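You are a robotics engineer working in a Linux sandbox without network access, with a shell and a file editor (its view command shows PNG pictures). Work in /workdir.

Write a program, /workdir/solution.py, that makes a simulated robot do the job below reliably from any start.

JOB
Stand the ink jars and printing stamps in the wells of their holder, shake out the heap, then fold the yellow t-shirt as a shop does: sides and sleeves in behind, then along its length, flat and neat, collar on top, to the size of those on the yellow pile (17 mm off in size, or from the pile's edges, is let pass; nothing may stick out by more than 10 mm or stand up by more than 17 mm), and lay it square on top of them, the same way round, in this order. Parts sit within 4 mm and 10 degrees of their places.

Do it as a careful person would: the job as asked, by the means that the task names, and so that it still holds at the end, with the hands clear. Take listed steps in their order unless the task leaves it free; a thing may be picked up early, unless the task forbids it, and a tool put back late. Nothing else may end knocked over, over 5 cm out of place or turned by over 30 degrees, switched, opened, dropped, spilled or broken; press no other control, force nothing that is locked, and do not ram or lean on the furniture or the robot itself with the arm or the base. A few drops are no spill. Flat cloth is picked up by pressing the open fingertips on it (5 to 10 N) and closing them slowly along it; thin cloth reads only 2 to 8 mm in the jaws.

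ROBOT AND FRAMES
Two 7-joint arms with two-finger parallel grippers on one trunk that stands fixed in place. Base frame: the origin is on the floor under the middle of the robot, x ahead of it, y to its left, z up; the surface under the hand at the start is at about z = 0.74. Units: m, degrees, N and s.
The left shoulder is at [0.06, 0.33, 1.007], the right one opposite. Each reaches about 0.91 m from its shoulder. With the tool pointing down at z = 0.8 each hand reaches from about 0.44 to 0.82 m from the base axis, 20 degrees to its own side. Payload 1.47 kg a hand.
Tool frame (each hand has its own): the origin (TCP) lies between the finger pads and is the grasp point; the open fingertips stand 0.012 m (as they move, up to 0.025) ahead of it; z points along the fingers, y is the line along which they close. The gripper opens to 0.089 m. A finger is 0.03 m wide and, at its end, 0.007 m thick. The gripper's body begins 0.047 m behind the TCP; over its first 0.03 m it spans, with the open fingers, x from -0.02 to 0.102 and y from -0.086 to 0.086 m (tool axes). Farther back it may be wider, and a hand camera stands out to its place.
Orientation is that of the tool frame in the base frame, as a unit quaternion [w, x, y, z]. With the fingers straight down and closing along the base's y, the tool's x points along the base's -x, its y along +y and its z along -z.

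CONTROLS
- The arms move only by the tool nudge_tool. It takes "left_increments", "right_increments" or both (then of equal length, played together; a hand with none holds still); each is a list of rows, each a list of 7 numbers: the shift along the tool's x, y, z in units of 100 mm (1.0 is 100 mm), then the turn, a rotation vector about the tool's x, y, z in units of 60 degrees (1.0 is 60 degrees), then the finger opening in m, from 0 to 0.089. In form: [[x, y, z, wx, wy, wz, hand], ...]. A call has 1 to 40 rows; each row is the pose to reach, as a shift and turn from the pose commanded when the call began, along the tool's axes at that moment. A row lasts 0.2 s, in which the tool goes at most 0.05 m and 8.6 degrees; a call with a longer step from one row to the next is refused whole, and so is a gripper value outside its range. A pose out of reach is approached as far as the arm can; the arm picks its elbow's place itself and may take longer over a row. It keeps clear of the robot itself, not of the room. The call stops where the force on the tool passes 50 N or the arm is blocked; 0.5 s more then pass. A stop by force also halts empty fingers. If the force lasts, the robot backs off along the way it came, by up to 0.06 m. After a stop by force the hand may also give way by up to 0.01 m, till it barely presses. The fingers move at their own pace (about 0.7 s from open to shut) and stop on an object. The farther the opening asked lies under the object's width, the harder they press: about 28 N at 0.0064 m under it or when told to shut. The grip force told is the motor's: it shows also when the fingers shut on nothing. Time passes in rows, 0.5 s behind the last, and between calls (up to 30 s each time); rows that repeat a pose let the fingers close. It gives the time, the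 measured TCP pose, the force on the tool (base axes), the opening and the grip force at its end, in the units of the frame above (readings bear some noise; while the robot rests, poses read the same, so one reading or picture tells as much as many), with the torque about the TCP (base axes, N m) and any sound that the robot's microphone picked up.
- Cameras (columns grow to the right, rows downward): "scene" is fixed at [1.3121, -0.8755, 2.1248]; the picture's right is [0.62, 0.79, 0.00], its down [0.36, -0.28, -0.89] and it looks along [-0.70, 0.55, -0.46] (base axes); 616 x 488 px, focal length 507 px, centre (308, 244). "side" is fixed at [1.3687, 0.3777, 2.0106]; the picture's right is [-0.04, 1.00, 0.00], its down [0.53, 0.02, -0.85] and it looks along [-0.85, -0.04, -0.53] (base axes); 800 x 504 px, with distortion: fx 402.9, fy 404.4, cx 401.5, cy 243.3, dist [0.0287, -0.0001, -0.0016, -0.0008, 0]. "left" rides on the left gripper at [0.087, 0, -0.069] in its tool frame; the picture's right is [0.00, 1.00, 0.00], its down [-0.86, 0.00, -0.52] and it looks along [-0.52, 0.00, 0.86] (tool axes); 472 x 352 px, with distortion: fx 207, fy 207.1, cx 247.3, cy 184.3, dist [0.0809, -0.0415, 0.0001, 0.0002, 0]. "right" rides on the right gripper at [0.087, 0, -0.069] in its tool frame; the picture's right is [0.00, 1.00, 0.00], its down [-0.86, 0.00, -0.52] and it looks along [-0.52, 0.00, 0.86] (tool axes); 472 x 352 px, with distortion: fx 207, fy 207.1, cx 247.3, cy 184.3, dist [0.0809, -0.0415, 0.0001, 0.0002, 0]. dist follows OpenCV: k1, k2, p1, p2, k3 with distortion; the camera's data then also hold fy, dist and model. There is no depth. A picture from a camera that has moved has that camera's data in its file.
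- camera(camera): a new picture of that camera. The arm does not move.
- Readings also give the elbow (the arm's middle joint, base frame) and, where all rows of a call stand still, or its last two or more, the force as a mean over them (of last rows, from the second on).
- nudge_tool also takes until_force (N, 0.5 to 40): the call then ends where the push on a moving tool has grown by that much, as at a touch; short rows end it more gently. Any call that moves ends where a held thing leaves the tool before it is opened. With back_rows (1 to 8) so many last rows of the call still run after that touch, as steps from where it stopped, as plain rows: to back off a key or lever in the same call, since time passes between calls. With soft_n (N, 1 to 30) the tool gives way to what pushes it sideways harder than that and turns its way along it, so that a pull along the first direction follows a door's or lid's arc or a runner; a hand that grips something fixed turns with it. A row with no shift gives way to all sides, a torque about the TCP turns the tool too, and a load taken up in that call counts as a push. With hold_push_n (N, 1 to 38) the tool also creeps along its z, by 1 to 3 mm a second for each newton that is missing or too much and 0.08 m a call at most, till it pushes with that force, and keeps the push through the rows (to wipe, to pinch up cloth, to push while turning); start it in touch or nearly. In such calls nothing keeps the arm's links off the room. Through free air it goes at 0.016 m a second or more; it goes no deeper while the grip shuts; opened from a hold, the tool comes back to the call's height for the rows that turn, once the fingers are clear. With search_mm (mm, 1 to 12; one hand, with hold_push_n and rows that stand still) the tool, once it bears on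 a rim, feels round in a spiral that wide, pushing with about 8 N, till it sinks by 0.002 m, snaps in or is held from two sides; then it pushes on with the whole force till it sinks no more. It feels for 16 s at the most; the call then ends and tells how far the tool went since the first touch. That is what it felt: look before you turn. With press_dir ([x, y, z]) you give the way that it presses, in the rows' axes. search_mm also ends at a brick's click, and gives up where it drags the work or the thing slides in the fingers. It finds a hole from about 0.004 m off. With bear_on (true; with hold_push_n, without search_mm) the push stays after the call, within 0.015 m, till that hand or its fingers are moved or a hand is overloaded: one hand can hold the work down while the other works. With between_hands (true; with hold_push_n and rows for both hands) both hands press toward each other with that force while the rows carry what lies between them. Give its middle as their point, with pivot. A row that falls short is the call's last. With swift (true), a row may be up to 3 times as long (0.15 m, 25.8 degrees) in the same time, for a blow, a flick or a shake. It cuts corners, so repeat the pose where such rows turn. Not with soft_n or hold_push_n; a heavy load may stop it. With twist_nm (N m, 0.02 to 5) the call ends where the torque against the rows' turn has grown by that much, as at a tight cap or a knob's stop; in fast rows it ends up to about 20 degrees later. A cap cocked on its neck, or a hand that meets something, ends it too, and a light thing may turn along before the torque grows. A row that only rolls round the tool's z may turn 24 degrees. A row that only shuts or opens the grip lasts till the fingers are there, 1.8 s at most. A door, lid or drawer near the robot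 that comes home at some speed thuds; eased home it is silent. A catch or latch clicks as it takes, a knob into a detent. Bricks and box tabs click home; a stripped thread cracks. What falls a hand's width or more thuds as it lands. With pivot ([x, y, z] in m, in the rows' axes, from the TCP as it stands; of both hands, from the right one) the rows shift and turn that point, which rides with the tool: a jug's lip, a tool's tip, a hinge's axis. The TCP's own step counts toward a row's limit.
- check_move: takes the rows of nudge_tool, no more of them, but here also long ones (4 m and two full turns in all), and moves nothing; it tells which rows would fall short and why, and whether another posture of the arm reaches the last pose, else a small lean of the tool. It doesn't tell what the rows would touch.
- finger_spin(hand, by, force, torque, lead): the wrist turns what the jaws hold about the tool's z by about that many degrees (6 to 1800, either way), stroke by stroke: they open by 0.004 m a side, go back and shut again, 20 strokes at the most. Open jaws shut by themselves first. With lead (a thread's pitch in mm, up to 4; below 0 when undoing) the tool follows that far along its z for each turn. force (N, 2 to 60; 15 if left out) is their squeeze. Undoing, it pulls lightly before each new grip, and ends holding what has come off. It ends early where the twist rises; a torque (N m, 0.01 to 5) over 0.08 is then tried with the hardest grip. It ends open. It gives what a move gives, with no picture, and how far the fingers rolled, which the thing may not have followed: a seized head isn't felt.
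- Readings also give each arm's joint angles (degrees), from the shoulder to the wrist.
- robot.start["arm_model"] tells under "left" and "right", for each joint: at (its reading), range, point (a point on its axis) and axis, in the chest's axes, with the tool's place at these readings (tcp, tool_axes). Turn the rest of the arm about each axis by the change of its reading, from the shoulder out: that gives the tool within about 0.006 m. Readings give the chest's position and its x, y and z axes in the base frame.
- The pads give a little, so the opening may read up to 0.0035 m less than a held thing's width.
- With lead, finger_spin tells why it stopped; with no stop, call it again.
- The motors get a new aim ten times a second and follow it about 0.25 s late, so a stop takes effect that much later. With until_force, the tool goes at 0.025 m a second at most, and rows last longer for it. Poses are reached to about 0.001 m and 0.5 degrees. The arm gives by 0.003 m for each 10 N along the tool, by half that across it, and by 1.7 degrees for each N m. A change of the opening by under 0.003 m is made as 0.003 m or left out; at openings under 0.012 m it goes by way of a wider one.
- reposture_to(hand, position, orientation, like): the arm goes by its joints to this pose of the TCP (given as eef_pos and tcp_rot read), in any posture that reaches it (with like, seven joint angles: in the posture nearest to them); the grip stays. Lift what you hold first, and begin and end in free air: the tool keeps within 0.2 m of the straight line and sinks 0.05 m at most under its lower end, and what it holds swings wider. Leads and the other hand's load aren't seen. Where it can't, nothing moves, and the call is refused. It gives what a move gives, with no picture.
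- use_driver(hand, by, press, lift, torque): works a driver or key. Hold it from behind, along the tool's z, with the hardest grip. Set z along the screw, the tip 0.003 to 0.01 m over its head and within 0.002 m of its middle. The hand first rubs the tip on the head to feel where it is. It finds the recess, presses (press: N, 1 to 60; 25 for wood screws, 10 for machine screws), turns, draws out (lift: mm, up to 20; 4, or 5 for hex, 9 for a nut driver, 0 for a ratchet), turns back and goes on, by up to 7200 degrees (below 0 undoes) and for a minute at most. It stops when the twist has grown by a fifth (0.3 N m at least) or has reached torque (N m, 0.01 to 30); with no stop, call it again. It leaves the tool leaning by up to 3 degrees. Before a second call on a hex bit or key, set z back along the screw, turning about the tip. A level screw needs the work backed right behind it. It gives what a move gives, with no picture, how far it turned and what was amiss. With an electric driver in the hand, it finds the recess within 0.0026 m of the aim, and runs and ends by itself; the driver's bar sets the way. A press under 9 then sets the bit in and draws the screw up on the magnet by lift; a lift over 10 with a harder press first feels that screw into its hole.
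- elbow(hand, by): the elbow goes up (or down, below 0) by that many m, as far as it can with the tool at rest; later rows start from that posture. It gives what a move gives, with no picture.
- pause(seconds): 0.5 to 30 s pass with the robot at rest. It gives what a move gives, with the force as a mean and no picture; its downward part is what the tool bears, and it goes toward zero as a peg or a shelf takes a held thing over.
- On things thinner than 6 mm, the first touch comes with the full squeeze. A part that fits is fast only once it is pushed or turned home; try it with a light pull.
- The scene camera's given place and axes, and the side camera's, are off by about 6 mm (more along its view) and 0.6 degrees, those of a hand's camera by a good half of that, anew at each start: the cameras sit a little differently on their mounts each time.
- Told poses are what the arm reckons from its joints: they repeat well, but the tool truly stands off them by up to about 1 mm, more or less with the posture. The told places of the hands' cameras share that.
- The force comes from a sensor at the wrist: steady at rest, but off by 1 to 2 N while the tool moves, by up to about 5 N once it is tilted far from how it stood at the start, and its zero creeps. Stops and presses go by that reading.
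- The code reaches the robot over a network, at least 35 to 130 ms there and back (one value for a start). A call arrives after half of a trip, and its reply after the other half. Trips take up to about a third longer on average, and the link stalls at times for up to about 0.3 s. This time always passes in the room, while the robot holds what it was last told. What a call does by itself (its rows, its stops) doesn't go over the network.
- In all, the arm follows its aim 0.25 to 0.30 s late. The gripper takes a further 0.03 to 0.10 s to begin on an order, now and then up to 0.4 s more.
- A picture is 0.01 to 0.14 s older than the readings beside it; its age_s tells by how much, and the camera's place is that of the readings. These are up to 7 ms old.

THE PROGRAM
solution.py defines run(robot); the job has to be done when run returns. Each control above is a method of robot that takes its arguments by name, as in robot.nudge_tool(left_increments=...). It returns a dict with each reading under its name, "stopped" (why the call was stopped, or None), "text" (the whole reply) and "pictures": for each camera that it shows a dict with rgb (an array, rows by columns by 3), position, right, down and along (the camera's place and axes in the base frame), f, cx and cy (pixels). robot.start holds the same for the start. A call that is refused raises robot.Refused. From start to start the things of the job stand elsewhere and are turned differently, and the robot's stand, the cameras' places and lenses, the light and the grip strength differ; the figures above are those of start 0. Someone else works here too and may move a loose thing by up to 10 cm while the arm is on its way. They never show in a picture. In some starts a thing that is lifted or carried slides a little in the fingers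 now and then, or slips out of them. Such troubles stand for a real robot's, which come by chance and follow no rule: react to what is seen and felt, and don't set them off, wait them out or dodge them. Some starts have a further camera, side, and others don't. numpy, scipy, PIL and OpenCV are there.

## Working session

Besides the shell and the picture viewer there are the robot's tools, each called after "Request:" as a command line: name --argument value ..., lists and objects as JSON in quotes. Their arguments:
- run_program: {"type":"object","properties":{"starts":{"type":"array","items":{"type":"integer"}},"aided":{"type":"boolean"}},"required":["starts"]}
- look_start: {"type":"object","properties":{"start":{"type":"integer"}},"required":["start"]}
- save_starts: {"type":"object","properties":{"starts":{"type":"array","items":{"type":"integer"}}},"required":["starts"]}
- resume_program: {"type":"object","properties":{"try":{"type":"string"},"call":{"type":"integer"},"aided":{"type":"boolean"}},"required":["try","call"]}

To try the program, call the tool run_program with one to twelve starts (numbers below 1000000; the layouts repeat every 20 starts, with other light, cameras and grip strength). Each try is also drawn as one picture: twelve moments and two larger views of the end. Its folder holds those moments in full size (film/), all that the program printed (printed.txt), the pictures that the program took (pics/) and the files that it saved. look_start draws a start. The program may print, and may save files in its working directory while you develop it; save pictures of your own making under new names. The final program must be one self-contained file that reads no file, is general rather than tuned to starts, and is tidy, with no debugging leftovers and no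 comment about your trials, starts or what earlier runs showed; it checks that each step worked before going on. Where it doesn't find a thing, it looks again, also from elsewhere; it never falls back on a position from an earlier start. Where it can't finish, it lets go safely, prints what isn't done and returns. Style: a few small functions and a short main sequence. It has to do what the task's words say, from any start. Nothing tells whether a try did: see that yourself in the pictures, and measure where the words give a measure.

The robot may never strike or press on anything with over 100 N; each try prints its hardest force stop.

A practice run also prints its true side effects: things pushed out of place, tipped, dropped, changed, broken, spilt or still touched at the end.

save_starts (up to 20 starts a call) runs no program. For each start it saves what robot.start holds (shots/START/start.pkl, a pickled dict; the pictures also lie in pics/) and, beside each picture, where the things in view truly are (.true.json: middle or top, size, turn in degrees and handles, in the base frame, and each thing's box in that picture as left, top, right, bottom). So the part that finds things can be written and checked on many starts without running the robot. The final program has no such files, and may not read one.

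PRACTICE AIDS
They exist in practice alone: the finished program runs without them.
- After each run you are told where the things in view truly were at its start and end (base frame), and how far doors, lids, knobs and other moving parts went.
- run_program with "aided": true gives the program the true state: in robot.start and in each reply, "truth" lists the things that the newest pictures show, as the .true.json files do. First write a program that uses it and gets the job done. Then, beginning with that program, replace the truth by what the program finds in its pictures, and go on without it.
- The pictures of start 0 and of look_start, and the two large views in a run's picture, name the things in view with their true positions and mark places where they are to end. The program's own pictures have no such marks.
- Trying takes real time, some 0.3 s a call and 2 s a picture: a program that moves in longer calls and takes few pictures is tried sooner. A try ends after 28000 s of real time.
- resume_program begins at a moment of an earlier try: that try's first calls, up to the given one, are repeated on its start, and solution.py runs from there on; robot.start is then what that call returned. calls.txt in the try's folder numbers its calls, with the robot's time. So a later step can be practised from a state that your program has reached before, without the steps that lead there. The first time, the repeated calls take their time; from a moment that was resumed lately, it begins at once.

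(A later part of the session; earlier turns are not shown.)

```bash
cd /workdir/dev; cat f5_shirt.py f6_pile.py
```

```text
# ---------------------------------------------------------------- spreading and folding the shirt
# The shirt's frame has its origin in the middle of the hem and runs towards the collar.

HEM, LENGTH = 0.313, 0.425
WIDTH, DEPTH = 0.186, 0.225
NEAR, FAR = Frame((0.27, -0.2), 0), Frame((0.62, -0.19), 180)
WORK = np.array([0.46, -0.2])
BENCH = Frame((0.27, -0.025), -6)
DRAG = 0.0
TAUT, SLEEVES, HEM_BITE, HEM_SPAN, LEAD, BACK, LATE, FOLD_SPAN = 2.2, 0.425, 0.038, 0.034, 0.04, 0.185, 0.02, 0.032


def find_hem(patch):
    """Fits the hem and the body's two sides to the outline: the shirt's frame, or None if they are not to be seen."""
    columns, rows = np.linspace(-0.45, 0.45, 16), np.linspace(0.02, 0.19, 10)

    def misfit(guess):
        frame, width = Frame(guess[:2], np.degrees(guess[2])), guess[3]
        outline = np.vstack([frame.xy(columns * width, 0 * columns), frame.xy(0 * rows + width / 2, rows), frame.xy(0 * rows - width / 2, rows)])
        beyond = np.vstack([frame.xy(1.3 * columns * width, 0 * columns - 0.025), *(frame.xy(side * (width / 2 + 0.025) + 0 * rows, rows / 2) for side in (1, -1))])
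        return np.concatenate([patch.distance(outline), np.minimum(patch.distance(beyond) - 0.015, 0), [0.5 * (width - HEM)]])

    hull = cv2.approxPolyDP(cv2.convexHull(patch.rim), 0.012, True)[:, 0].astype(float)
    fits = []
    for a, b in zip(hull, np.roll(hull, 1, 0)):
        course = heading(b - a) + 90
        course += 180 * (ray(course) @ (patch.centre - a) < 0)
        if np.linalg.norm(b - a) > 0.1:
            fits.append(least_squares(misfit, [*(a + b) / 2, np.radians(course), HEM], loss="soft_l1", f_scale=0.004, max_nfev=25).x)
    best = min(fits, key=lambda fit: np.abs(misfit(fit)).mean(), default=None)
    if best is not None and np.abs(misfit(best)).mean() < 0.004:
        return Frame(best[:2], np.degrees(best[2]) % 360)


def is_face_up(picture, frame):
    """The front has a print whose stem, a greyer line, runs up its middle."""
    u, v = np.meshgrid(np.arange(-0.026, 0.0261, CELL), np.arange(0.17, 0.25, CELL))
    red, green, blue = cv2.GaussianBlur(colours(picture, frame.xy(u, v), TABLE + 0.007), (0, 0), 0.8).transpose(2, 0, 1)
    yellowness = cv2.blur((red - blue) / (red + green + blue + 1), (1, 17))[8:-8]
    return (1 - yellowness[:, 5:-5] / np.minimum(yellowness[:, :-10], yellowness[:, 10:]).clip(0.05)).max() > 0.052


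def find_neck(patch, frame):
    """Where the middle of the neck lies across the frame: the notch between the two highest points of the outline."""
    columns, middles = np.arange(-0.12, 0.1201, CELL), np.arange(-0.04, 0.0401, CELL)
    top = gaussian_filter1d(patch.ends(frame, columns)[1].clip(0), 1.5)
    weights = (0.01, -0.5), (0.028, -0.5), (0.05, 2), (0.072, -1)
    return middles[sum(weight * np.interp(middles + side * offset, columns, top) for side in (1, -1) for offset, weight in weights).argmax()]


def far_ends(patch):
    hull = cv2.convexHull(patch.rim)[:, 0].astype(float)
    distances = np.linalg.norm(hull[:, None] - hull[None], axis=2)
    return hull[list(np.unravel_index(distances.argmax(), distances.shape))]


def sleeve_ends(patch, frame):
    u, v = frame.uv(patch.rim.astype(float))
    return [frame.xy(u, v)[np.argmax(side * u + 0.3 * v)] for side in (1, -1)]


def shake_out(arms, patch, ends, frame):
    """Takes the cloth by two ends, shakes it and lays it out from the frame's origin."""
    outs = [unit(end - patch.points[np.linalg.norm(patch.points - end, axis=1) < 0.04].mean(0)) for end in ends]
    pinch(arms, share_out([(end - out * 0.031, out) for end, out in zip(ends, outs)]), 0.04, meet=0.5)
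    hang = 0.33
    lift(arms, frame, 0.17, TABLE + hang + 0.05, np.clip(apart(arms), 0.26, SLEEVES - 0.03))
    width = draw_taut(arms, frame, 0.17, TABLE + hang + 0.05, SLEEVES)
    arms.move(*(pair(frame, 0.17, TABLE + hang + z, width - 0.03) for z in (0.05, 0.13, 0.03, 0.13, 0.03)), step=0.12, swift=True)
    lay(arms, frame, hang, width)
    let_go(arms, {hand: SIDE[hand] * across(frame) for hand in HANDS}, 0.005)


def lay_by_hem(arms, patch, frame):
    """Hangs the shirt by its hem and lays it down face up. Tells whether both hands had both of its sheets."""
    columns = np.array([1, -1]) * (HEM / 2 - 0.023)
    grips = share_out([(place, -frame.along) for place in frame.xy(columns, patch.ends(frame, columns)[0].clip(-0.01, 0.02) + HEM_BITE)])
    goal = Frame((0.67, -0.16), 190) if frame.left @ LEFTWARD < 0 else Frame((0.305, -0.115), -10)
    pinch(arms, grips, HEM_SPAN, turn=turn_to(goal, grips["left"][0], grips["right"][0]))
    width, hang = apart(arms), LENGTH - HEM_BITE - 0.005
    lift(arms, goal, hang / 2, TABLE + hang + 0.05, width)
    lay(arms, goal, hang, width)
    firm = min(map(arms.gap, HANDS)) > 0.0025
    let_go(arms, {hand: -goal.along for hand in HANDS}, 0.025)
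    return firm


def spread(arms, shaken):
    """Gets the shirt to lie flat and face up: its patch and frame."""
    firm = False
    for attempt in range(7):
        picture, patch = see_yellow(arms, WORK, 1.23)
        frame = find_hem(patch) if shaken else None
        face_up = frame and is_face_up(picture, frame)
        if face_up and (firm or attempt > 3) and frame.along[1] < 0.1 and patch.ends(frame, [-0.07, 0, 0.07])[1].min() > LENGTH - 0.05:
            return patch, frame
        try:
            if face_up:
                firm = lay_by_hem(arms, patch, frame)
            elif frame:
                shake_out(arms, patch, sleeve_ends(patch, frame), NEAR if frame.left @ LEFTWARD > 0 else FAR)
            else:
                patch = see_yellow(arms, patch.centre, 1.1)[1]
                shake_out(arms, patch, far_ends(patch), NEAR)
                shaken = True
        except Trouble:
            put_down(arms)
    raise Trouble("the shirt does not lie flat")


def put_down(arms):
    """Lowers whatever cloth the hands hold and lets it go."""
    holding = [hand for hand in HANDS if arms.grip[hand] == 0 and arms.gap(hand) > 0.001]
    arms.move({hand: dict(tip=at(arms.pose(hand)["tip"], TABLE + 0.05)) for hand in holding if arms.pose(hand)["tip"][2] > TABLE + 0.05})
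    arms.move({hand: dict(grip=0.04) for hand in HANDS}, {"rows": 2}, arms.rise(0.88))


def fold_sides(arms, patch, frame):
    """Hangs the shirt by the fold line of one side, which drops behind. Lays the other side down, and the body back over it."""
    line, neck = 0.016 - WIDTH / 2, find_neck(patch, frame)
    shoulder = patch.ends(frame, [neck - WIDTH / 2])[1, 0] - 0.02
    grips = dict(left=(frame.xy(line, 0.02), -frame.left), right=(frame.xy(neck + line, shoulder), -frame.left))
    laid = Frame(BENCH.xy(-WIDTH / 2, (0.02 + shoulder) / 2), BENCH.course + 90)
    pinch(arms, grips, FOLD_SPAN, meet=0.3, turn=turn_to(laid, grips["left"][0], grips["right"][0]))
    lift(arms, laid, 0, TABLE + 0.37, apart(arms) - 0.012)
    width = draw_taut(arms, laid, 0, TABLE + 0.37, apart(arms) + 0.012)
    path = [(0.01, 0.345), (0.04 + LEAD / 2, 0.32), (0.128 + LEAD, 0.235), (0.19 + LEAD * 1.2, BACK - 0.014), (0.19, BACK - 0.014),
            (0.15 + LATE, 0.136), (0.063 + LATE, 0.05), (0.02 + LATE, 0.022), (0.012, 0.014)]
    arms.move(*(pair(laid, v, TABLE + z, width) for v, z in path), step=0.022)
    check_hold(arms)
    let_go(arms, {hand: -laid.along for hand in HANDS}, 0)


def see_strip(arms):
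    """The patch and frame of the shirt with its sides folded in."""
    patch, frame = see_yellow(arms, BENCH.xy(0, 0.21), 1.14, TABLE + 0.008)[1], BENCH
    for _ in range(2):
        v = frame.uv(patch.points)[1]
        rows = np.arange(v.min() + 0.03, v.max() - 0.06, 0.01)
        slope, offset = theilslopes(patch.sides(frame, rows).mean(0), rows, method="joint")[:2]
        frame = Frame(frame.xy(offset, 0), frame.course + np.degrees(np.arctan(slope)))
    return patch, Frame(frame.xy(0, np.median(patch.ends(frame, np.arange(-0.06, 0.06, 0.01))[0]) + 0.001), frame.course)

# ---------------------------------------------------------------- the pile
# Only the right hand reaches the pile where it stands, and the shirt needs two: the pile is slid near, and back afterwards.
# Its frame has its origin in its middle and runs towards the collar.

PILE_TOP = 0.782
BITE, SPAN, TOUCH, LOW, HEM_AT, SWEEP, INSET, DROP = 0.04, 0.034, 0.21, 0.22, 0.175, 0.03, 0.021, 0.018


def see_pile(arms, xy, course=None):
    """The pile's frame. Without a course that is about right, the notch of the neck tells which way it lies."""
    for _ in range(2):
        patch = see_yellow(arms, xy, 1.04, PILE_TOP - 0.008)[1]
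        if np.linalg.norm(patch.centre - xy) < 0.05:
            break
        xy = patch.centre
    centre, size, angle = cv2.minAreaRect(patch.rim)
    if course is None:
        course = wrap(angle + 90 * np.argmax([patch.distance(centre + ray(angle + 90 * k) * size[k % 2] / 2) for k in range(4)]))
    return Frame(centre + 0.003 * ray(course), course + wrap(angle - course, 90))


def pushed(start, way, length, turn):
    """The frames through which the pile goes along a circle that starts off that many degrees left of its course."""
    frames = [start]
    for _ in range(10):
        frames.append(Frame(frames[-1].origin + ray(frames[-1].course + way + turn / 20) * length / 10, frames[-1].course + turn / 10))
    return frames


def push_pile(arms, frames):
    """Pushes the pile through these frames, with both open fingers low on its side."""
    way = 90 * round(wrap(heading(frames[1].origin - frames[0].origin) - frames[0].course) / 90)
    half = (WIDTH if way % 180 else DEPTH) / 2 + 0.015
    aside = np.clip((frames[0].course - frames[-1].course) / 1400, -0.03, 0.03)
    yaw = nearest_yaw("right", frames[0].origin, frames[0].course + way + 180)

    def behind(frame, gap=0.0, z=0.0035):
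        push = Frame(frame.origin, frame.course + way)
        tip = at(push.xy(aside, -half - gap), TABLE + z)
        lean = lean_to_reach("right", tip, 4 * push.along, -push.along)
        return dict(tip=tip, yaw=yaw + frame.course - frames[0].course, lean=lean, grip=min(OPEN, 0.75 / max(abs(lean @ push.left), 1)))

    arms.go("right", *(behind(frames[0], 0.02, 0.14)[key] for key in ("tip", "yaw", "lean")))
    arms.move(dict(right=behind(frames[0], 0.018, 0.025), step=0.04), dict(right=behind(frames[0], 0.01, 0.006), step=0.008),
              *(dict(right=behind(frame, z=0.0035 + 0.002 * (frame is frames[0]))) for frame in frames), step=0.02)
    arms.move(dict(right=behind(frames[-1], 0.012, 0.01)), dict(right=behind(frames[-1], 0.02, 0.14)))


def way_in(pile, strip):
    """The pushes, to its left and then back along itself, that bring the pile beside the strip and within both hands' reach."""
    outline = box(-DEPTH / 2, DEPTH / 2, WIDTH / 2, 0)[::5]

    def cost(plan):
        (length, turn, back), first = plan, pushed(pile, 90, *plan[:2])[-1]
        end = Frame(first.xy(0, -back), first.course)
        reach = np.linalg.norm(end.xy(np.full(2, 0.07), np.array([0.15, -0.15])) - SHOULDER["left"][:2], axis=1).max()
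        room = min(strip.distance(frame.xy(outline[:, 1], outline[:, 0])).min() for frame in (first, end))
        return 10 * max(reach - 0.76, 0) + 30 * max(0.05 - room, 0) + 10 * max(0.42 - end.origin[0], 0) + length + back + 0.3 * (back > 0) + abs(turn) / 400

    return min(((length, turn, back) for length in np.arange(0.14, 0.48, 0.015) for turn in range(-20, 46, 5) if abs(turn) < 190 * length
                for back in np.arange(0, 0.25, 0.04)), key=cost)


def fetch_pile(arms, pile, strip):
    """Slides the pile beside the strip: its new frame, and the frames of each push."""
    length, turn, back = way_in(pile, strip)
    trail = []
    for push in [(90, length, turn), (180, back, 0)][:1 + (back > 0)]:
        trail.append(pushed(pile, *push))
        push_pile(arms, trail[-1])
        pile = see_pile(arms, trail[-1][-1].origin, trail[-1][-1].course)
    return pile, trail


def return_pile(arms, pile, trail):
    for frames in reversed(trail):
        shift, turn = pile.origin - frames[-1].origin, pile.course - frames[-1].course
        push_pile(arms, [Frame(frame.origin + shift * share, frame.course + turn * share) for frame, share in zip(frames[::-1], np.linspace(1, 0, 11))])
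        pile = see_pile(arms, frames[0].origin, frames[0].course)
    return pile


def scoop(arms, patch, frame, row):
    """Takes the strip by its two folded edges, with all their layers."""
    grips = [(frame.xy(edge - side * GRAB, row), side * frame.left) for side, edge in zip((-1, 1), patch.sides(frame, [row])[:, 0])]
    pinch(arms, share_out(grips), GRAB + 0.01, leans={hand: -SIDE[hand] * SPLAY * frame.left for hand in HANDS}, yaw=frame.course)


def take_shoulders(arms, patch, frame):
    """Pinches the strip by both shoulders. Tells how far the pinches are from the collar's end and from the hem."""
    row = patch.ends(frame, [-0.07, 0.07])[1].mean() - 0.028
    scoop(arms, patch, frame, row)
    lift(arms, frame, 0.2, PILE_TOP + row + 0.035, apart(arms))
    return patch.ends(frame, np.arange(-0.07, 0.07, 0.005))[1].max() + 0.013 - row, row - 0.015


def fold_onto_pile(arms, patch, frame, pile):
    fold = patch.ends(frame, np.arange(-0.07, 0.07, 0.005))[1].max() - 0.228
    if MODE == "U":
        scoop(arms, patch, frame, fold + 0.022)
    else:
        grips = [(frame.xy(edge - side * INSET, fold - SPAN / 2), frame.along) for side, edge in zip((-1, 1), patch.sides(frame, [fold])[:, 0])]
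        pinch(arms, share_out(grips), SPAN, meet=0.5, leans={hand: -SIDE[hand] * 8 * frame.left for hand in HANDS}, yaw=heading(-across(frame)))
    laid, width = Frame(pile.xy(0, -0.092), pile.course), apart(arms)
    lift(arms, frame, fold, PILE_TOP + 0.24, width)
    HOOK(arms, "hang")
    lift(arms, laid, 0.2 + PULL, PILE_TOP + 0.24, width)
    legs = [pair(laid, v, PILE_TOP + z, width) for v, z in ((0.2 + PULL, 0.2 - PULL / 2), (0.13 + PULL / 2, 0.15), (0.05 + PULL * 0.7, 0.06), (0.01 + PULL / 2, 0.027), (0, DROP))]
    for leg, share in zip(legs, (0, 0, 0.5, 1, 1)):
        for hand in HANDS:
            leg[hand]["lean"] = leg[hand]["lean"] + share * TIP * laid.along
    arms.move({"rows": 3}, *legs, step=0.022)
    check_hold(arms)
    let_go(arms, {hand: SIDE[hand] * laid.left if MODE == "U" else -laid.along for hand in HANDS}, SWEEP)


def lay_on_pile(arms, pile, above, below):
    """The strip hangs by its shoulders: draws its lower half out on the pile, and folds the upper half forwards over it."""
    frame, width, end = Frame(pile.xy(0, -DEPTH / 2), pile.course), apart(arms), DEPTH - above
    lying = (below ** 2 - LOW ** 2) / (2 * (below + LOW))
    trailing = lying * (1 + np.arcsinh((below - lying) / lying))

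    def leg(v, z):
        return pair(frame, v, PILE_TOP + z, width)

    HOOK(arms, "hang")
    lift(arms, frame, TOUCH, PILE_TOP + below + 0.035, width)
    arms.move({**leg(TOUCH + 0.01, below + 0.02), "rows": 5}, leg(TOUCH - 0.02, below - 0.012), leg(HEM_AT - trailing, LOW), {}, leg(0, end + 0.005),
              *(leg(end * v, DROP + end * z) for v, z in ((0.3, 0.8), (0.62, 0.52), (0.87, 0.2), (1, 0))), step=0.025)
    check_hold(arms)
    let_go(arms, {hand: SIDE[hand] * frame.left for hand in HANDS}, SWEEP)
```

```bash
cd /workdir/dev; cat d0_dev.py e11.py mk.py ed.py
```

```text
import pickle, time, traceback, sys
def log(*a):
    with open("log.txt", "a") as f: print(*a, file=f)
class Spy:
    def __init__(s, robot):
        s.r, s.start, s.Refused, s.k, s.n, s.truth, s.all, s.t0 = robot, robot.start, robot.Refused, 0, 0, None, None, time.time()
        global SPY; SPY = s
    def __getattr__(s, name):
        def call(**kw):
            t = time.time(); r = getattr(s.r, name)(**kw); s.k += 1
            if name == "camera":
                s.all = r.get("truth"); s.truth = None
                for x in r.get("truth") or []:
                    if x["name"] == "yellow t-shirt": s.truth = x
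                return r
            hs = [h for h in HANDS if h + "_increments" in kw or kw.get("hand") == h]; s.t = r.get("t")
            log(f"  [{s.k} {time.time()-t:.0f}s t={r.get('t')} {(r.get('stopped') or '')[:70]}]", " ".join(f"{h[0].upper()}{np.round(r[h+'_eef_pos'],4).tolist()} g{r[h+'_finger_gap']} F{r[h+'_ft_force']} T{r[h+'_torque']} q{np.round(r[h+'_joint angles']).astype(int).tolist()}".replace(", ", ",") for h in hs))
            if any(w in r.get("text", "") for w in ("short", "reach", "thud", "left the")): log("  TEXT", " ".join(r["text"].split())[:260])
            return r
        return call
def snap(p, name):
    SPY.n += 1; q = dict(p, call=SPY.k, all=SPY.all)
    if SPY.truth: q["truth"] = SPY.truth
    log("SNAP", SPY.n, name, "call", SPY.k, SPY.truth and SPY.truth["top_z"], "t", getattr(SPY, "t", 0), "real", round(time.time() - SPY.t0))
    pickle.dump(q, open(f"shot_{SPY.n:03d}_{name}.pkl", "wb")); return p
LAST = ["start"]
def show(x):
    if isinstance(x, Frame): return "F(%.4f,%.4f,%.1f)" % (*x.origin, x.course)
    if isinstance(x, (tuple, list)): return "(" + ",".join(map(show, x[:3])) + ")"
    if isinstance(x, (float, np.ndarray)): return str(np.round(x, 4))
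    return "patch" if isinstance(x, Patch) else str(x)
def trace(name, label=None):
    f = globals()[name]
    def g(*a, **k):
        try: r = f(*a, **k)
        except Trouble as e: log("TROUBLE", name, SPY.k, e); LAST[0] = "bad" + (label or ""); raise
        if r is not None or not label: log(name, show(r))
        if label: LAST[0] = label
        return r
    globals()[name] = g
for n_ in ("find_hem", "is_face_up", "draw_taut", "way_in", "see_pile", "take_shoulders", "see_strip", "lower_into", "calibrate", "aim_stamp"): trace(n_)
for n_, l_ in dict(shake_out="A", lay_by_hem="B", fold_sides="S", lay_on_pile="P", fold_onto_pile="P", push_pile="push", seat="part").items(): trace(n_, l_)
_picture = Arms.picture
def picture_(arms, hand):
    p = _picture(arms, hand)
    return snap(p, ("raw" if hand == "left" else "") + LAST[0])
Arms.picture = picture_
def stereo(arms, xy, name, height=1.0):
    xy = np.asarray(xy)
    arms.move(arms.rise(0.88), dict(right=dict(grip=OPEN))); arms.park("left")
    arms.go("right", at(xy + [-0.03, 0.04], height), 0, (25, 0), shoulder=-20)
    a = _picture(arms, "right")
    arms.move(dict(right=dict(tip=at(xy + [-0.03, -0.04], height))))
    b = _picture(arms, "right")
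    snap(dict(b, mate=a), name); return b
def fixed(name):
    try: snap(SPY.camera(camera="side")["pictures"]["side"], "raw" + name)
    except SPY.Refused: pass
def HOOK(arms, name):
    for c in ("side", "left", "right"):
        try: snap(SPY.camera(camera=c)["pictures"][c], "raw" + name + c)
        except SPY.Refused: pass
def run(robot):
    arms = Arms(Spy(robot))
    try: body(arms, start_no(robot))
    except Exception as e:
        log(traceback.format_exc()); print("EXC", repr(e)[:150])
BASE = dict(HEM_BITE=.034, HEM_SPAN=.034, LEAD=.04, BACK=.185, LATE=.02, FOLD_SPAN=.038, DRAG=0., GRAB=.028, SPLAY=9, SPAN=.044, INSET=.018, PULL=.04, TIP=0, DROP=.014, SWEEP=0.)
VARS = {2: dict(MODE="U"), 4: dict(MODE="U", GRAB=.036, DRAG=.03, LEAD=.06, PULL=.02), 0: dict(MODE="U", LATE=0., LEAD=.06, SWEEP=.01), 3: dict(MODE="U", GRAB=.022, SPLAY=13, DRAG=.03, LEAD=.02, PULL=.06), 8: dict(MODE="U", GRAB=.036, LATE=.01, BACK=.17, SWEEP=.015),
        7: dict(MODE="V", TIP=30, DRAG=.03, LATE=0.), 9: dict(MODE="V", SPAN=.056, TIP=30, LEAD=.06, LATE=.01), 1: dict(MODE="V", SPAN=.05, INSET=.012, DRAG=.03, LEAD=.06, BACK=.17), 16: dict(MODE="V", SPAN=.056, TIP=15, LEAD=.02, LATE=0.),
        10: dict(MODE="P", DRAG=.03, LEAD=.06, LATE=0., FOLD_SPAN=.032), 5: dict(MODE="P", GRAB=.036, LEAD=.06, LATE=0.), 17: dict(MODE="P", DRAG=.03, LATE=.01)}
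def smooth(arms, pile):
    arms.go("right", at(pile.xy(0, 0), 0.88), pile.course)
    legs = []
    for u, v in ((-.05, .07), (.05, .07), (.05, -0.01), (-.05, -0.01), (-.05, -.088), (.05, -.088)):
        legs += [dict(tip=at(pile.xy(u, v), 0.84), grip=0.05), dict(tip=at(pile.xy(u, v), PILE_TOP + 0.011)), {}, dict(tip=at(pile.xy(u, v), 0.84))]
    arms.move(*(dict(right=l) for l in legs), step=0.02)
def body(arms, n):
    globals().update({**BASE, **VARS.get(n, VARS[2])})
    arms.park("right")
    try:
        holder = calibrate(arms, find_holder(arms)); log("shift", {h: (1000 * v).round(1).tolist() for h, v in arms.camera_shift.items()})
        seat_parts(arms, holder)
    except Trouble as e: log("PARTS FAILED", e)
    LAST[0] = "heap"
    fold_sides(arms, *spread(arms, False))
    patch, frame = see_strip(arms)
    stereo(arms, frame.xy(0, 0.17), "S2", 1.1)
    LAST[0] = "pile0"
    pile, trail = fetch_pile(arms, see_pile(arms, np.array([0.55, -0.66])), patch)
    if MODE == "P": lay_on_pile(arms, pile, *take_shoulders(arms, patch, frame))
    else: fold_onto_pile(arms, patch, frame, pile)
    stereo(arms, pile.origin, "P1", 1.04)
    smooth(arms, pile)
    stereo(arms, pile.origin, "P2", 1.04)
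    pile = return_pile(arms, pile, trail)
import sys, pickle, glob
K={tuple(pickle.load(open(f'/workdir/shots/{i}/start.pkl','rb'))['left_eef_pos'][:2]):i for i in range(20)}
src=''.join(open(f).read()+'\n' for f in sorted(glob.glob('/workdir/dev/f[0-9]_*.py'))+['/workdir/dev/d0_dev.py']+sys.argv[1:])
src+=f"\nKEYS={K}\ndef start_no(robot):\n    p=robot.start['left_eef_pos']\n    return KEYS[min(KEYS,key=lambda k:abs(k[0]-p[0])+abs(k[1]-p[1]))]\n"
compile(src,'s','exec'); open('/workdir/solution.py','w').write(src)
def sub(f,a,b):
    s=open(f).read(); assert a in s,(f,a); open(f,'w').write(s.replace(a,b))
def cut(f,a,b,new):
    s=open(f).read(); i=s.index(a); j=s.index(b,i) if b else len(s); open(f,'w').write(s[:i]+new+s[j:])
```

```bash
cd /workdir/dev; cat m5.py mock.py meas.py sheet.py brief.sh load.py kin.py; ls /workdir/runs | tail -30; nproc
```

```text
import sys,os; sys.path[:0]=['/workdir/dev','/workdir']
from mock import *
import solution as S
os.makedirs('/tmp/m',exist_ok=True); os.chdir('/tmp/m')
def place(P,o,head,z=0.745):
    a=base.ray(head); s=base.ray(head+90); return np.array([[*(np.array(o)+u*s+v*a),z] for u,v in P])
half=[(.155,0),(.155,.26),(.20,.245),(.245,.337),(.16,.385),(.05,.425),(.02,.41)]
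full=half+[(-u,v) for u,v in half[::-1]]
Ash=[(.155,0),(.155,.245),(.25,.26),(.25,.3),(-.25,.3),(-.25,.26),(-.155,.245),(-.155,0)]
PILE=[(.092,-.11),(.092,.095),(.05,.11),(0,.095),(-.05,.11),(-.092,.095),(-.092,-.11)]
PILES=[(.643,-.699,-16),(.593,-.759,-1),(.489,-.662,-22),(.657,-.641,-12),(.529,-.639,28),(.594,-.614,-31),(.449,-.675,-18),(.657,-.69,18),(.556,-.661,32),(.69,-.718,-16),(.45,-.6,14)]
class Sc:
    def __init__(s,k): s.k=k; s.shakes=0; s.st='heap'; s.pile=S.Frame(PILES[k][:2],PILES[k][2]); s.up=k%2==0
    def held(s,h,p): return .004
    def show(s):
        if S.LAST[0] in 'ABFSP': s.st=S.LAST[0]
        st=s.st; B=S.BENCH
        P,o,hd={'heap':([(0,0),(.09,.11),(0,.24),(-.1,.1)],(.385,-.255),121),'A':(Ash,(.56,-.2),180) if s.k%2==0 or s.shakes<2 else (Ash,(.33,-.19),0),'B':(full,(.705,-.154),190) if s.k%2==0 else (full,(.27,-.109),-10),
          'F':([(min(u,.094),w) for u,w in full],B.origin,B.course),'S':([(np.clip(u,-.094,.094),w) for u,w in full],B.origin,B.course),'P':(PILE,s.pile.origin,s.pile.course)}[st]
        return [(place(P,o,hd),(150,115,25)),(place(PILE,s.pile.origin,s.pile.course,0.775),(150,115,25))],[]
S.calibrate=S.find_holder=S.seat_parts=lambda *a:None
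S.is_face_up=lambda *a: sc.up or sc.shakes>1
_so=S.shake_out
def so(*a): _so(*a); sc.shakes+=1
S.shake_out=so
S.HOOK=lambda *a:0
_pp=S.push_pile
def pp(arms,frames): _pp(arms,frames); sc.pile=frames[-1]; print('  push',S.show(frames[0]),S.show(frames[-1]))
S.push_pile=pp
for k in map(int,sys.argv[1:]):
    print('case',k); open('log.txt','w'); sc=Sc(k); m=Mock([2,7,10][k%3],sc); S.run(m); print('  time',round(m.t)); os.system(r'grep -A12 -e Trace log.txt | grep -v "^  \[" ; grep -e TROUBLE log.txt')
"""Kinematic stand-in for the robot: checks row limits, reach and arm clearance; pictures come from a callback."""
import sys, pickle, numpy as np, cv2
sys.path.insert(0,'/workdir/dev')
from kin import fk, M, Rot
import base
class Refused(Exception): pass
def ik(h,p,R,q0):
    q=np.array(q0,float); rg=np.array(M[h]['range'])
    for it in range(40):
        pp,RR,P,A=fk(h,q)
        e=np.r_[p-pp,0.3*Rot.from_matrix(R@RR.T).as_rotvec()]
        if np.linalg.norm(e)<3e-4 and it>2: break
        J=np.vstack([np.cross(A,pp-P).T,0.3*A.T]); Ji=J.T@np.linalg.inv(J@J.T+5e-4*np.eye(6))
        dq=Ji@e
        if it<3:
            nv=np.linalg.svd(J)[2][-1]; dq+=nv*(nv@np.radians([-0.15*q[0],0,-0.25*q[2],0,-0.1*q[4],0,0]))
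        dq*=min(1,0.3/max(1e-9,np.abs(dq).max())); q=np.clip(q+np.degrees(dq),rg[:,0],rg[:,1])
    return q
def spheres(h,q,g):
    p,R,P,A=fk(h,q); S=[]
    for a,b,r in ((P[0]-[0,0,.25],P[0],.06),(P[0],P[3],.06),(P[3],P[4],.052),(P[4],P[6],.05),(P[6],p-R[:,2]*.1,.045)):
        S+=[(*(a+(b-a)*k),r) for k in np.linspace(0,1,8)]
    for v,r in (([.08,0,-.07],.028),([.04,0,-.07],.025),([0,g/2+.015,-.05],.022),([0,-g/2-.015,-.05],.022),([0,g/2,.005],.015),([0,-g/2,.005],.015)): S.append((*(p+R@v),r))
    return np.array(S)
class Mock:
    Refused=Refused
    def __init__(s,n,scene):
        s.start=pickle.load(open(f'/workdir/shots/{n}/start.pkl','rb')); s.scene=scene; s.t=0; s.k=0
        s.q={h:np.array(s.start[h+'_joint angles']) for h in M}; s.g={h:.089 for h in M}; s.f={h:0 for h in M}
    def read(s,stopped=None):
        r={'t':round(s.t,1),'stopped':stopped,'pictures':{},'text':''}
        for h in M:
            p,R,P,A=fk(h,s.q[h]); x,y,z,w=Rot.from_matrix(R).as_quat()
            r.update({h+'_eef_pos':p.round(4).tolist(),h+'_tcp_rot':[w,x,y,z],h+'_ft_force':[0,0,s.f[h]],h+'_torque':[0,0,0],h+'_finger_gap':round(max(s.g[h],s.scene.held(h,p)),4),h+'_grip_force':20.*(s.g[h]==0),h+'_joint angles':s.q[h].round(1).tolist(),h+'_elbow':P[3].tolist()})
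        return r
    def nudge_tool(s,left_increments=None,right_increments=None,swift=False,until_force=None,**kw):
        s.k+=1; I={h:np.array(v) for h,v in (('left',left_increments),('right',right_increments)) if v is not None}
        P0={h:fk(h,s.q[h])[:2] for h in I}; m=3 if swift else 1; clear=9; short=0; stop=None; s.f={h:0 for h in M}
        for h,v in I.items():
            assert 1<=len(v)<=40 and (v[:,6]>=0).all() and (v[:,6]<=0.089).all(), v[:,6]
            d=np.linalg.norm(np.diff(np.vstack([np.zeros(3),v[:,:3]]),axis=0),axis=1).max()/10
            R=Rot.from_rotvec(np.vstack([np.zeros(3),v[:,3:6]])*60,degrees=True); a=np.degrees((R[:-1].inv()*R[1:]).magnitude()).max()
            if d>0.05*m or a>8.6*m: raise Refused(f'{h} step {d} {a}')
        for i in range(len(v)):
            for h,v in I.items():
                p=P0[h][0]+P0[h][1]@v[i,:3]/10; R=P0[h][1]@Rot.from_rotvec(v[i,3:6]*60,degrees=True).as_matrix()
                s.q[h]=ik(h,p,R,s.q[h]); s.g[h]=v[i,6]; pp,RR=fk(h,s.q[h])[:2]
                e=np.linalg.norm(pp-p)+0.1*Rot.from_matrix(R@RR.T).magnitude()
                if e>short: short=e; where=(h,p.round(2),s.q[h].round())
                s.f[h]=7*((pp+RR[:,2]*.025)[2]-.013*abs(RR[2,0])-(s.g[h]/2+.005)*abs(RR[2,1])<0.749)
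                if until_force and (pp+RR[:,2]*.025)[2]-.013*abs(RR[2,0])-(s.g[h]/2+.005)*abs(RR[2,1])<0.744: stop='changed by '+h; s.f[h]=3
            A,B=(spheres(h,s.q[h],s.g[h]) for h in M)
            clear=min(clear,(np.linalg.norm(A[:,None,:3]-B[None,:,:3],axis=2)-A[:,None,3]-B[None,:,3]).min()); s.t+=.2
            if until_force and until_force<4 and len(I)==2 and i==max(0,len(v)-5): stop='changed by'
            if stop: break
        s.t+=.6
        if short>0.004: print('  MOCK',s.k,'short',round(short,3),*where)
        if clear<0.02: print('  MOCK',s.k,'clearance',round(clear,3),{h:fk(h,s.q[h])[0].round(2).tolist() for h in M})
        return s.read(stop)
    def reposture_to(s,hand,position,orientation,like):
        s.k+=1; s.t+=3; R=Rot.from_quat(np.roll(orientation,-1)).as_matrix(); s.q[hand]=ik(hand,np.array(position),R,like); s.f[hand]=0
        e=np.linalg.norm(fk(hand,s.q[hand])[0]-position)
        if e>0.003: print('  MOCK',s.k,'reposture short',hand,np.round(position,2),s.q[hand].round())
        return s.read()
    def pause(s,seconds): s.k+=1; s.t+=seconds; return s.read()
    def camera(s,camera):
        s.k+=1; pic=dict(s.start['pictures'][camera])
        if camera in M:
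            p,R=fk(camera,s.q[camera])[:2]
            pic.update(position=p+R@[.087,0,-.069],right=R@[0,1,0],down=R@[-.857,0,-.515],along=R@[-.515,0,.857])
        im=np.zeros_like(pic['rgb']); im[:]=(85,100,80); polys,truth=s.scene.show()
        for poly,col in polys: cv2.fillPoly(im,[(base.project(pic,poly)*16).astype(np.int32)],col,cv2.LINE_AA,4)
        pic['rgb']=im
        return {'stopped':None,'pictures':{camera:pic},'truth':truth}
exec(open('/workdir/dev/load.py').read())
def strip(f):
    p=L(f); t=p['truth']; patch=min(yellow_patches(p,.748),key=lambda q:np.linalg.norm(q.centre-t['centre'][:2])); fr=BENCH
    rows=np.array([.03,.1,.17,.22,.28,.33,.37]); s=patch.sides(fr,rows); nu,nv=fr.uv(np.array(t['neck'][:2])); e=patch.ends(fr,np.arange(-.07,.07,.005))
    print(f.split('/')[-2][9:],'R',(1000*s[0]).round().astype(int),'L',(1000*s[1]).round().astype(int),'W',(1000*(s[1]-s[0])).round().astype(int),'neck %d'%(1000*nu),'hem %d top %d'%(1000*np.median(e[0]),1000*e[1].max()),t['top_z'],'cuffs',[tuple(int(1000*x) for x in fr.uv(np.array(c[:2]))) for c in t['own_corners'][2:]])
def packet(f):
    p=L(f); t=p['truth']; sl=max([q for q in p['all'] if 'folded' in q['name']] or [None],key=lambda q:q['centre'][2] if q else 0)
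    if sl is None:
        for g in sorted(glob.glob(os.path.dirname(f)+'/shot_*_push.pkl')):
            if g<f: sl=max([q for q in L(g)['all'] if 'folded' in q['name']],key=lambda q:q['centre'][2])
    fr=Frame(sl['centre'][:2],sl['yaw']+90); patch=min(yellow_patches(p,.79),key=lambda q:np.linalg.norm(q.centre-t['centre'][:2]))
    s=patch.sides(fr,[-.09,-.04,.02,.075]); e=patch.ends(fr,[-.075,-.05,0,.05,.075]); u,v=fr.uv(patch.points); I=lambda a:(1000*np.array(a)).round().astype(int)
    print(f.split('/')[-2][9:],f[-6:-4],'box',I([u.min(),u.max(),v.min(),v.max()]),'R',I(s[0]),'L',I(s[1]),'fold',I(e[0]),'top',I(e[1]),t['top_z'],'hem',[tuple(I(fr.uv(np.array(c[:2]))).tolist()) for c in t['own_corners'][:2]],'cuff',[tuple(I(fr.uv(np.array(c[:2]))).tolist()) for c in t['own_corners'][2:]])
if __name__=='__main__':
    for f in sys.argv[1:]: (strip if '_S' in f[-8:] else packet)(f)
import sys, glob, os, pickle, cv2, numpy as np
sys.path.insert(0,'/workdir/dev')
exec(open('/workdir/dev/load.py').read())
def hmap(p, c, half=0.17, res=0.002, z0=0.735, z1=0.85):
    xy=np.asarray(c)+np.stack(np.meshgrid(np.arange(-half,half,res),np.arange(-half,half,res),indexing='ij'),-1)
    zs=np.arange(z0,z1,0.002); S=[]
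    for z in zs:
        a,b=[np.log(colours(q,xy,z).sum(2)+20) for q in (p,p['mate'])]
        a,b=[cv2.GaussianBlur(t,(0,0),0.6)-cv2.GaussianBlur(t,(0,0),3) for t in (a,b)]
        G=lambda t:cv2.GaussianBlur(t,(0,0),2.6)
        S.append(G(a*b)/np.sqrt(G(a*a)*G(b*b)+1e-9))
    S=gaussian_filter1d(np.array(S),0.8,axis=0); h=cv2.medianBlur(zs[S.argmax(0)].astype(np.float32),5)
    return xy,h,S.max(0)
def tile(f,size=340):
    p=L(f); T=[]
    if 'raw' in f: 
        im=p['rgb'][...,::-1]; T=[cv2.resize(im,(int(size*im.shape[1]/im.shape[0]),size),interpolation=cv2.INTER_AREA)]
    else:
        t=p.get('truth'); half=float(os.environ.get('H',0.24))
        c=t['centre'][:2] if t and not ('pile0' in f or 'near' in f) else (p['position']+p['along']*(0.76-p['position'][2])/p['along'][2])[:2]
        z=t['centre'][2]+0.005 if t else 0.75
        res=2*half/size; xy=np.asarray(c)+np.stack(np.meshgrid(*[np.arange(size)*res-half]*2,indexing='ij'),-1)
        im=colours(p,xy,z); im=(im*min(2,200/np.percentile(im[...,0],97))).clip(0,255).astype(np.uint8)[...,::-1].copy()
        if t:
            for q,col in zip(t['own_corners']+[t['neck']],[(0,0,255),(255,0,255),(255,0,0),(255,255,0),(255,255,255)]): cv2.circle(im,(int((q[1]-c[1]+half)/res),int((q[0]-c[0]+half)/res)),3,col,1)
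            cv2.putText(im,'%.3f'%t['top_z'],(3,size-5),0,0.42,(255,255,255),1)
        T=[im]
        if 'mate' in p and not os.environ.get('NOH'):
            xy,h,q=hmap(p,c,half); r,g,b=colours(p,xy,z).transpose(2,0,1); m=(r-b>0.42*r+4)
            base=0.782 if t and t['centre'][2]>0.775 else 0.74
            v=cv2.applyColorMap(((h-base)/0.05*255).clip(0,255).astype(np.uint8),cv2.COLORMAP_TURBO); v[~m]=0
            v=cv2.resize(v,(size,size)); k=cv2.erode(m.astype(np.uint8),np.ones((7,7)))>0
            if k.any(): cv2.putText(v,'p10/50/90/99 '+' '.join('%d'%(1000*(x-base)) for x in np.percentile(h[k],[10,50,90,99])),(3,size-5),0,0.42,(255,255,255),1)
            T.append(v)
    im=np.hstack(T); cv2.putText(im,f.split('/')[-2].split('start')[-1]+' '+os.path.basename(f)[5:-4],(3,12),0,0.42,(255,255,255),1); return im
if __name__=='__main__':
    out,size,W=sys.argv[1],int(sys.argv[2]),int(sys.argv[3]); rows=[[]]
    for f in sys.argv[4:]:
        if f=='/': rows.append([]); continue
        im=tile(f,size)
        if sum(t.shape[1] for t in rows[-1])+im.shape[1]>W: rows.append([])
        rows[-1].append(im)
    rows=[np.hstack(r) for r in rows if r]; W=max(r.shape[1] for r in rows)
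    cv2.imwrite(out,np.vstack([cv2.copyMakeBorder(r,0,0,0,W-r.shape[1],0) for r in rows]))
for d in "$@"; do echo "== $d $(grep -v '^  \[' $d/log.txt | grep -v -E '^(SNAP [0-9]+ (raw|start|pile0)|  |Traceback|solution|calibrate|Trouble)' | sed -E 's/SNAP [0-9]+ //; s/ call / c/; s/ real / r/; s/lower_into True/in/; s/ t [0-9.]+//; s/F\(/(/; s/(0\.[0-9]{3})[0-9]/\1/g' | cut -c1-110 | tr '\n' '|')"; done
import glob,pickle,sys,time,os
for f in sorted(glob.glob('/workdir/dev/f[0-9]_*.py')): exec(compile(open(f).read(),f,'exec'))
def L(f): return pickle.load(open(f,'rb'))
import pickle, numpy as np
from scipy.spatial.transform import Rotation as Rot
S=pickle.load(open('/workdir/shots/0/start.pkl','rb')); M=S['arm_model']; CH=np.array([0,0,1.007])
def rod(a,t):
    K=np.array([[0,-a[2],a[1]],[a[2],0,-a[0]],[-a[1],a[0],0]]); return np.eye(3)+np.sin(t)*K+(1-np.cos(t))*K@K
def fk(h,q):
    m=M[h]; R=np.eye(3); t=np.zeros(3); P=[];A=[]
    for i in range(7):
        a=np.array(m['axis'][i]); a=a/np.linalg.norm(a); p=np.array(m['point'][i])
        P.append(R@p+t+CH); A.append(R@a)
        Ri=rod(a,np.radians(q[i]-m['at'][i])); t=t+R@(p-Ri@p); R=R@Ri
    return R@np.array(m['tcp'])+t+CH, R@np.array(m['tool_axes']).T, np.array(P), np.array(A)
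def ik(h,p,R,q0,n=60):
    q=np.array(q0,float); rg=np.array(M[h]['range']); R=R.as_matrix() if hasattr(R,'as_matrix') else R
    for _ in range(n):
        pp,RR,P,A=fk(h,q)
        e=np.r_[p-pp,0.3*Rot.from_matrix(R@RR.T).as_rotvec()]
        if np.linalg.norm(e)<3e-4: break
        J=np.vstack([np.cross(A,pp-P).T,0.3*A.T])
        dq=J.T@np.linalg.solve(J@J.T+1e-3*np.eye(6),e)
        dq*=min(1,0.3/np.abs(dq).max())
        q=np.clip(q+np.degrees(dq),rg[:,0],rg[:,1])
    return q,np.linalg.norm(e)
def down(yaw=0.0, pitch=0.0, roll=0.0):
    return (Rot.from_euler("ZYX", [yaw, -pitch, roll], degrees=True) * Rot.from_quat([0, 1, 0, 0]))
def lean(R,az,t):
    return Rot.from_rotvec(np.radians(t)*np.array([np.sin(np.radians(az)),-np.cos(np.radians(az)),0]))*R
if __name__=='__main__':
    for h in M:
        p,R,P,A=fk(h,np.zeros(7)); print(h,p.round(3),R.round(2),P.round(3),A.round(2),sep='\n')
    print(fk('right',[163.2, -75.7, -22.2, 85.1, -65.0, 156.4, -175.3])[0])
    for t in (0,20,40,60,90):
        out=[]
        for z in (0.75,0.9,1.05,1.2,1.35):
            ok=[]; q=[0,10,0,80,0,70,0]
            for r in np.arange(0.3,0.95,0.01):
                q,e=ik('right',np.array([0.06+r,-0.33,z]),lean(down(-180),0,t),q)
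                if e<1e-3: ok.append(r)
            out.append((z,round(min(ok),2),round(max(ok),2)) if ok else (z,None))
        print(t,[tuple(map(lambda v: float(v) if v else v,o)) for o in out])
015_start17
015_start2
015_start4
015_start7
015_start8
015_start9
016_start0
016_start1
016_start10
016_start16
016_start17
016_start2
016_start3
016_start4
016_start5
016_start7
016_start8
016_start9
017_start0
017_start1
017_start10
017_start16
017_start17
017_start2
017_start3
017_start4
017_start5
017_start7
017_start8
017_start9
2
```

```bash
cd /workdir/runs; tail -25 017_start4/log.txt | cut -c1-330; echo; grep -n "see_pile\|way_in\|TROUBLE" 017_start16/log.txt | head; tail -30 017_start16/log.txt | cut -c1-250
```

```text
  TEXT t: 243.6 left_eef_pos: [0.2874, -0.1066, 1.1322] left_tcp_rot: [0.0, 0.997, -0.075, 0.002] left_ft_force: [0.1, -0.4, -0.7] left_torque: [0.04, -0.01, -0.01] left_finger_gap: 0.0042 left_grip_force: 5.4 left_joint angles: [45.7, 4.5, 17.9, 84.6, -1.5, 90.9, 55
TROUBLE fold_sides 138 an arm fell short of its goal
Traceback (most recent call last):
  File "solution.py", line 968, in run
    try: body(arms, start_no(robot))
         ~~~~^^^^^^^^^^^^^^^^^^^^^^^
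  File "solution.py", line 990, in body
    fold_sides(arms, *spread(arms, False))
    ~~~~~~~~~~^^^^^^^^^^^^^^^^^^^^^^^^^^^^
  File "solution.py", line 938, in g
    try: r = f(*a, **k)
             ~^^^^^^^^^
  File "solution.py", line 751, in fold_sides
    lift(arms, laid, 0, TABLE + 0.37, apart(arms) - 0.012)
    ~~~~^^^^^^^^^^^^^^^^^^^^^^^^^^^^^^^^^^^^^^^^^^^^^^^^^^
  File "solution.py", line 611, in lift
    arms.move(*legs)
    ~~~~~~~~~^^^^^^^
  File "solution.py", line 180, in move
    return self.send(self.plan(legs, step, turn), **options)
           ~~~~~~~~~^^^^^^^^^^^^^^^^^^^^^^^^^^^^^^^^^^^^^^^^
  File "solution.py", line 165, in send
    raise Trouble(stopped or "an arm fell short of its goal")
<run_path>.Trouble: an arm fell short of its goal


26:TROUBLE seat 22 stopped in row 5 (left hand): the held thing left the tool; the commanded pose is now the measured one
210:see_pile F(0.6896,-0.7169,-15.8)
211:way_in (0.425,35,0.24)
221:see_pile F(0.7787,-0.3042,62.8)
228:see_pile F(0.6842,-0.5037,66.9)
242:TROUBLE fold_onto_pile 215 an arm fell short of its goal
  [208 6s t=379.5 ] L[0.4693,0.0327,0.7659] g0.0567 F[-0.8,0.1,6.1] T[0.05,0.12,-0.01] q[7,26,26,124,-9,29,-58] R[0.4509,-0.1176,0.7649] g0.0564 F[-1.1,-0.8,4.9] T[0.02,0.0,-0.01] q[10,16,16,138,6,22,117]
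  [209 73s t=387.9 ] L[0.47,0.0332,0.7693] g0.0068 F[1.2,-0.4,5.2] T[0.06,0.08,-0.04] q[7,26,27,124,-9,30,-59] R[0.451,-0.1177,0.7683] g0.0073 F[-0.6,-0.6,3.9] T[0.02,0.0,-0.01] q[10,15,16,138,7,23,117]
  [210 32s t=391.2 ] L[0.4681,0.0371,1.0457] g0.0065 F[0.7,-0.7,0.1] T[0.04,0.11,-0.05] q[-8,0,38,106,14,69,-71] R[0.4489,-0.1202,1.0471] g0.0068 F[0.1,0.4,-0.4] T[-0.01,0.01,-0.01] q[2,-14,19,120,18,68,112]
SNAP 32 rawhangside call 211 1.051 t 391.2 real 1170
SNAP 33 rawhangleft call 212 1.051 t 391.2 real 1172
SNAP 34 rawhangright call 213 1.051 t 391.2 real 1174
  [214 37s t=396.3 ] L[0.6604,-0.3225,1.0471] g0.006 F[2.1,-0.8,-0.5] T[0.11,0.11,-0.13] q[44,61,3,45,-34,7,52] R[0.7997,-0.3967,1.0499] g0.0065 F[-1.3,0.3,0.2] T[0.07,0.05,0.0] q[-12,44,10,48,-3,68,18]
  [215 21s t=398.8 ] L[0.6399,-0.3652,0.9696] g0.006 F[2.6,-1.1,-0.2] T[0.13,0.14,-0.13] q[50,82,-6,23,-27,5,55] R[0.7839,-0.4418,0.9716] g0.0065 F[-1.1,0.4,0.0] T[0.09,0.11,-0.01] q[-14,48,9,50,-4,69,15]
  TEXT t: 398.8 left_eef_pos: [0.6399, -0.3652, 0.9696] left_tcp_rot: [0.321, 0.794, -0.163, 0.49] left_ft_force: [2.6, -1.1, -0.2] left_torque: [0.13, 0.14, -0.13] left_finger_gap: 0.006 left_grip_force: 9.4 left_joint angles: [49.5, 81.7, -5.5, 22.
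TROUBLE fold_onto_pile 215 an arm fell short of its goal
Traceback (most recent call last):
  File "solution.py", line 968, in run
    try: body(arms, start_no(robot))
         ~~~~^^^^^^^^^^^^^^^^^^^^^^^
  File "solution.py", line 996, in body
    else: fold_onto_pile(arms, patch, frame, pile)
          ~~~~~~~~~~~~~~^^^^^^^^^^^^^^^^^^^^^^^^^^
  File "solution.py", line 938, in g
    try: r = f(*a, **k)
             ~^^^^^^^^^
  File "solution.py", line 882, in fold_onto_pile
    arms.move({"rows": 3}, *legs, step=0.022)
    ~~~~~~~~~^^^^^^^^^^^^^^^^^^^^^^^^^^^^^^^^
  File "solution.py", line 180, in move
    return self.send(self.plan(legs, step, turn), **options)
           ~~~~~~~~~^^^^^^^^^^^^^^^^^^^^^^^^^^^^^^^^^^^^^^^^
  File "solution.py", line 165, in send
    raise Trouble(stopped or "an arm fell short of its goal")
<run_path>.Trouble: an arm fell short of its goal
```

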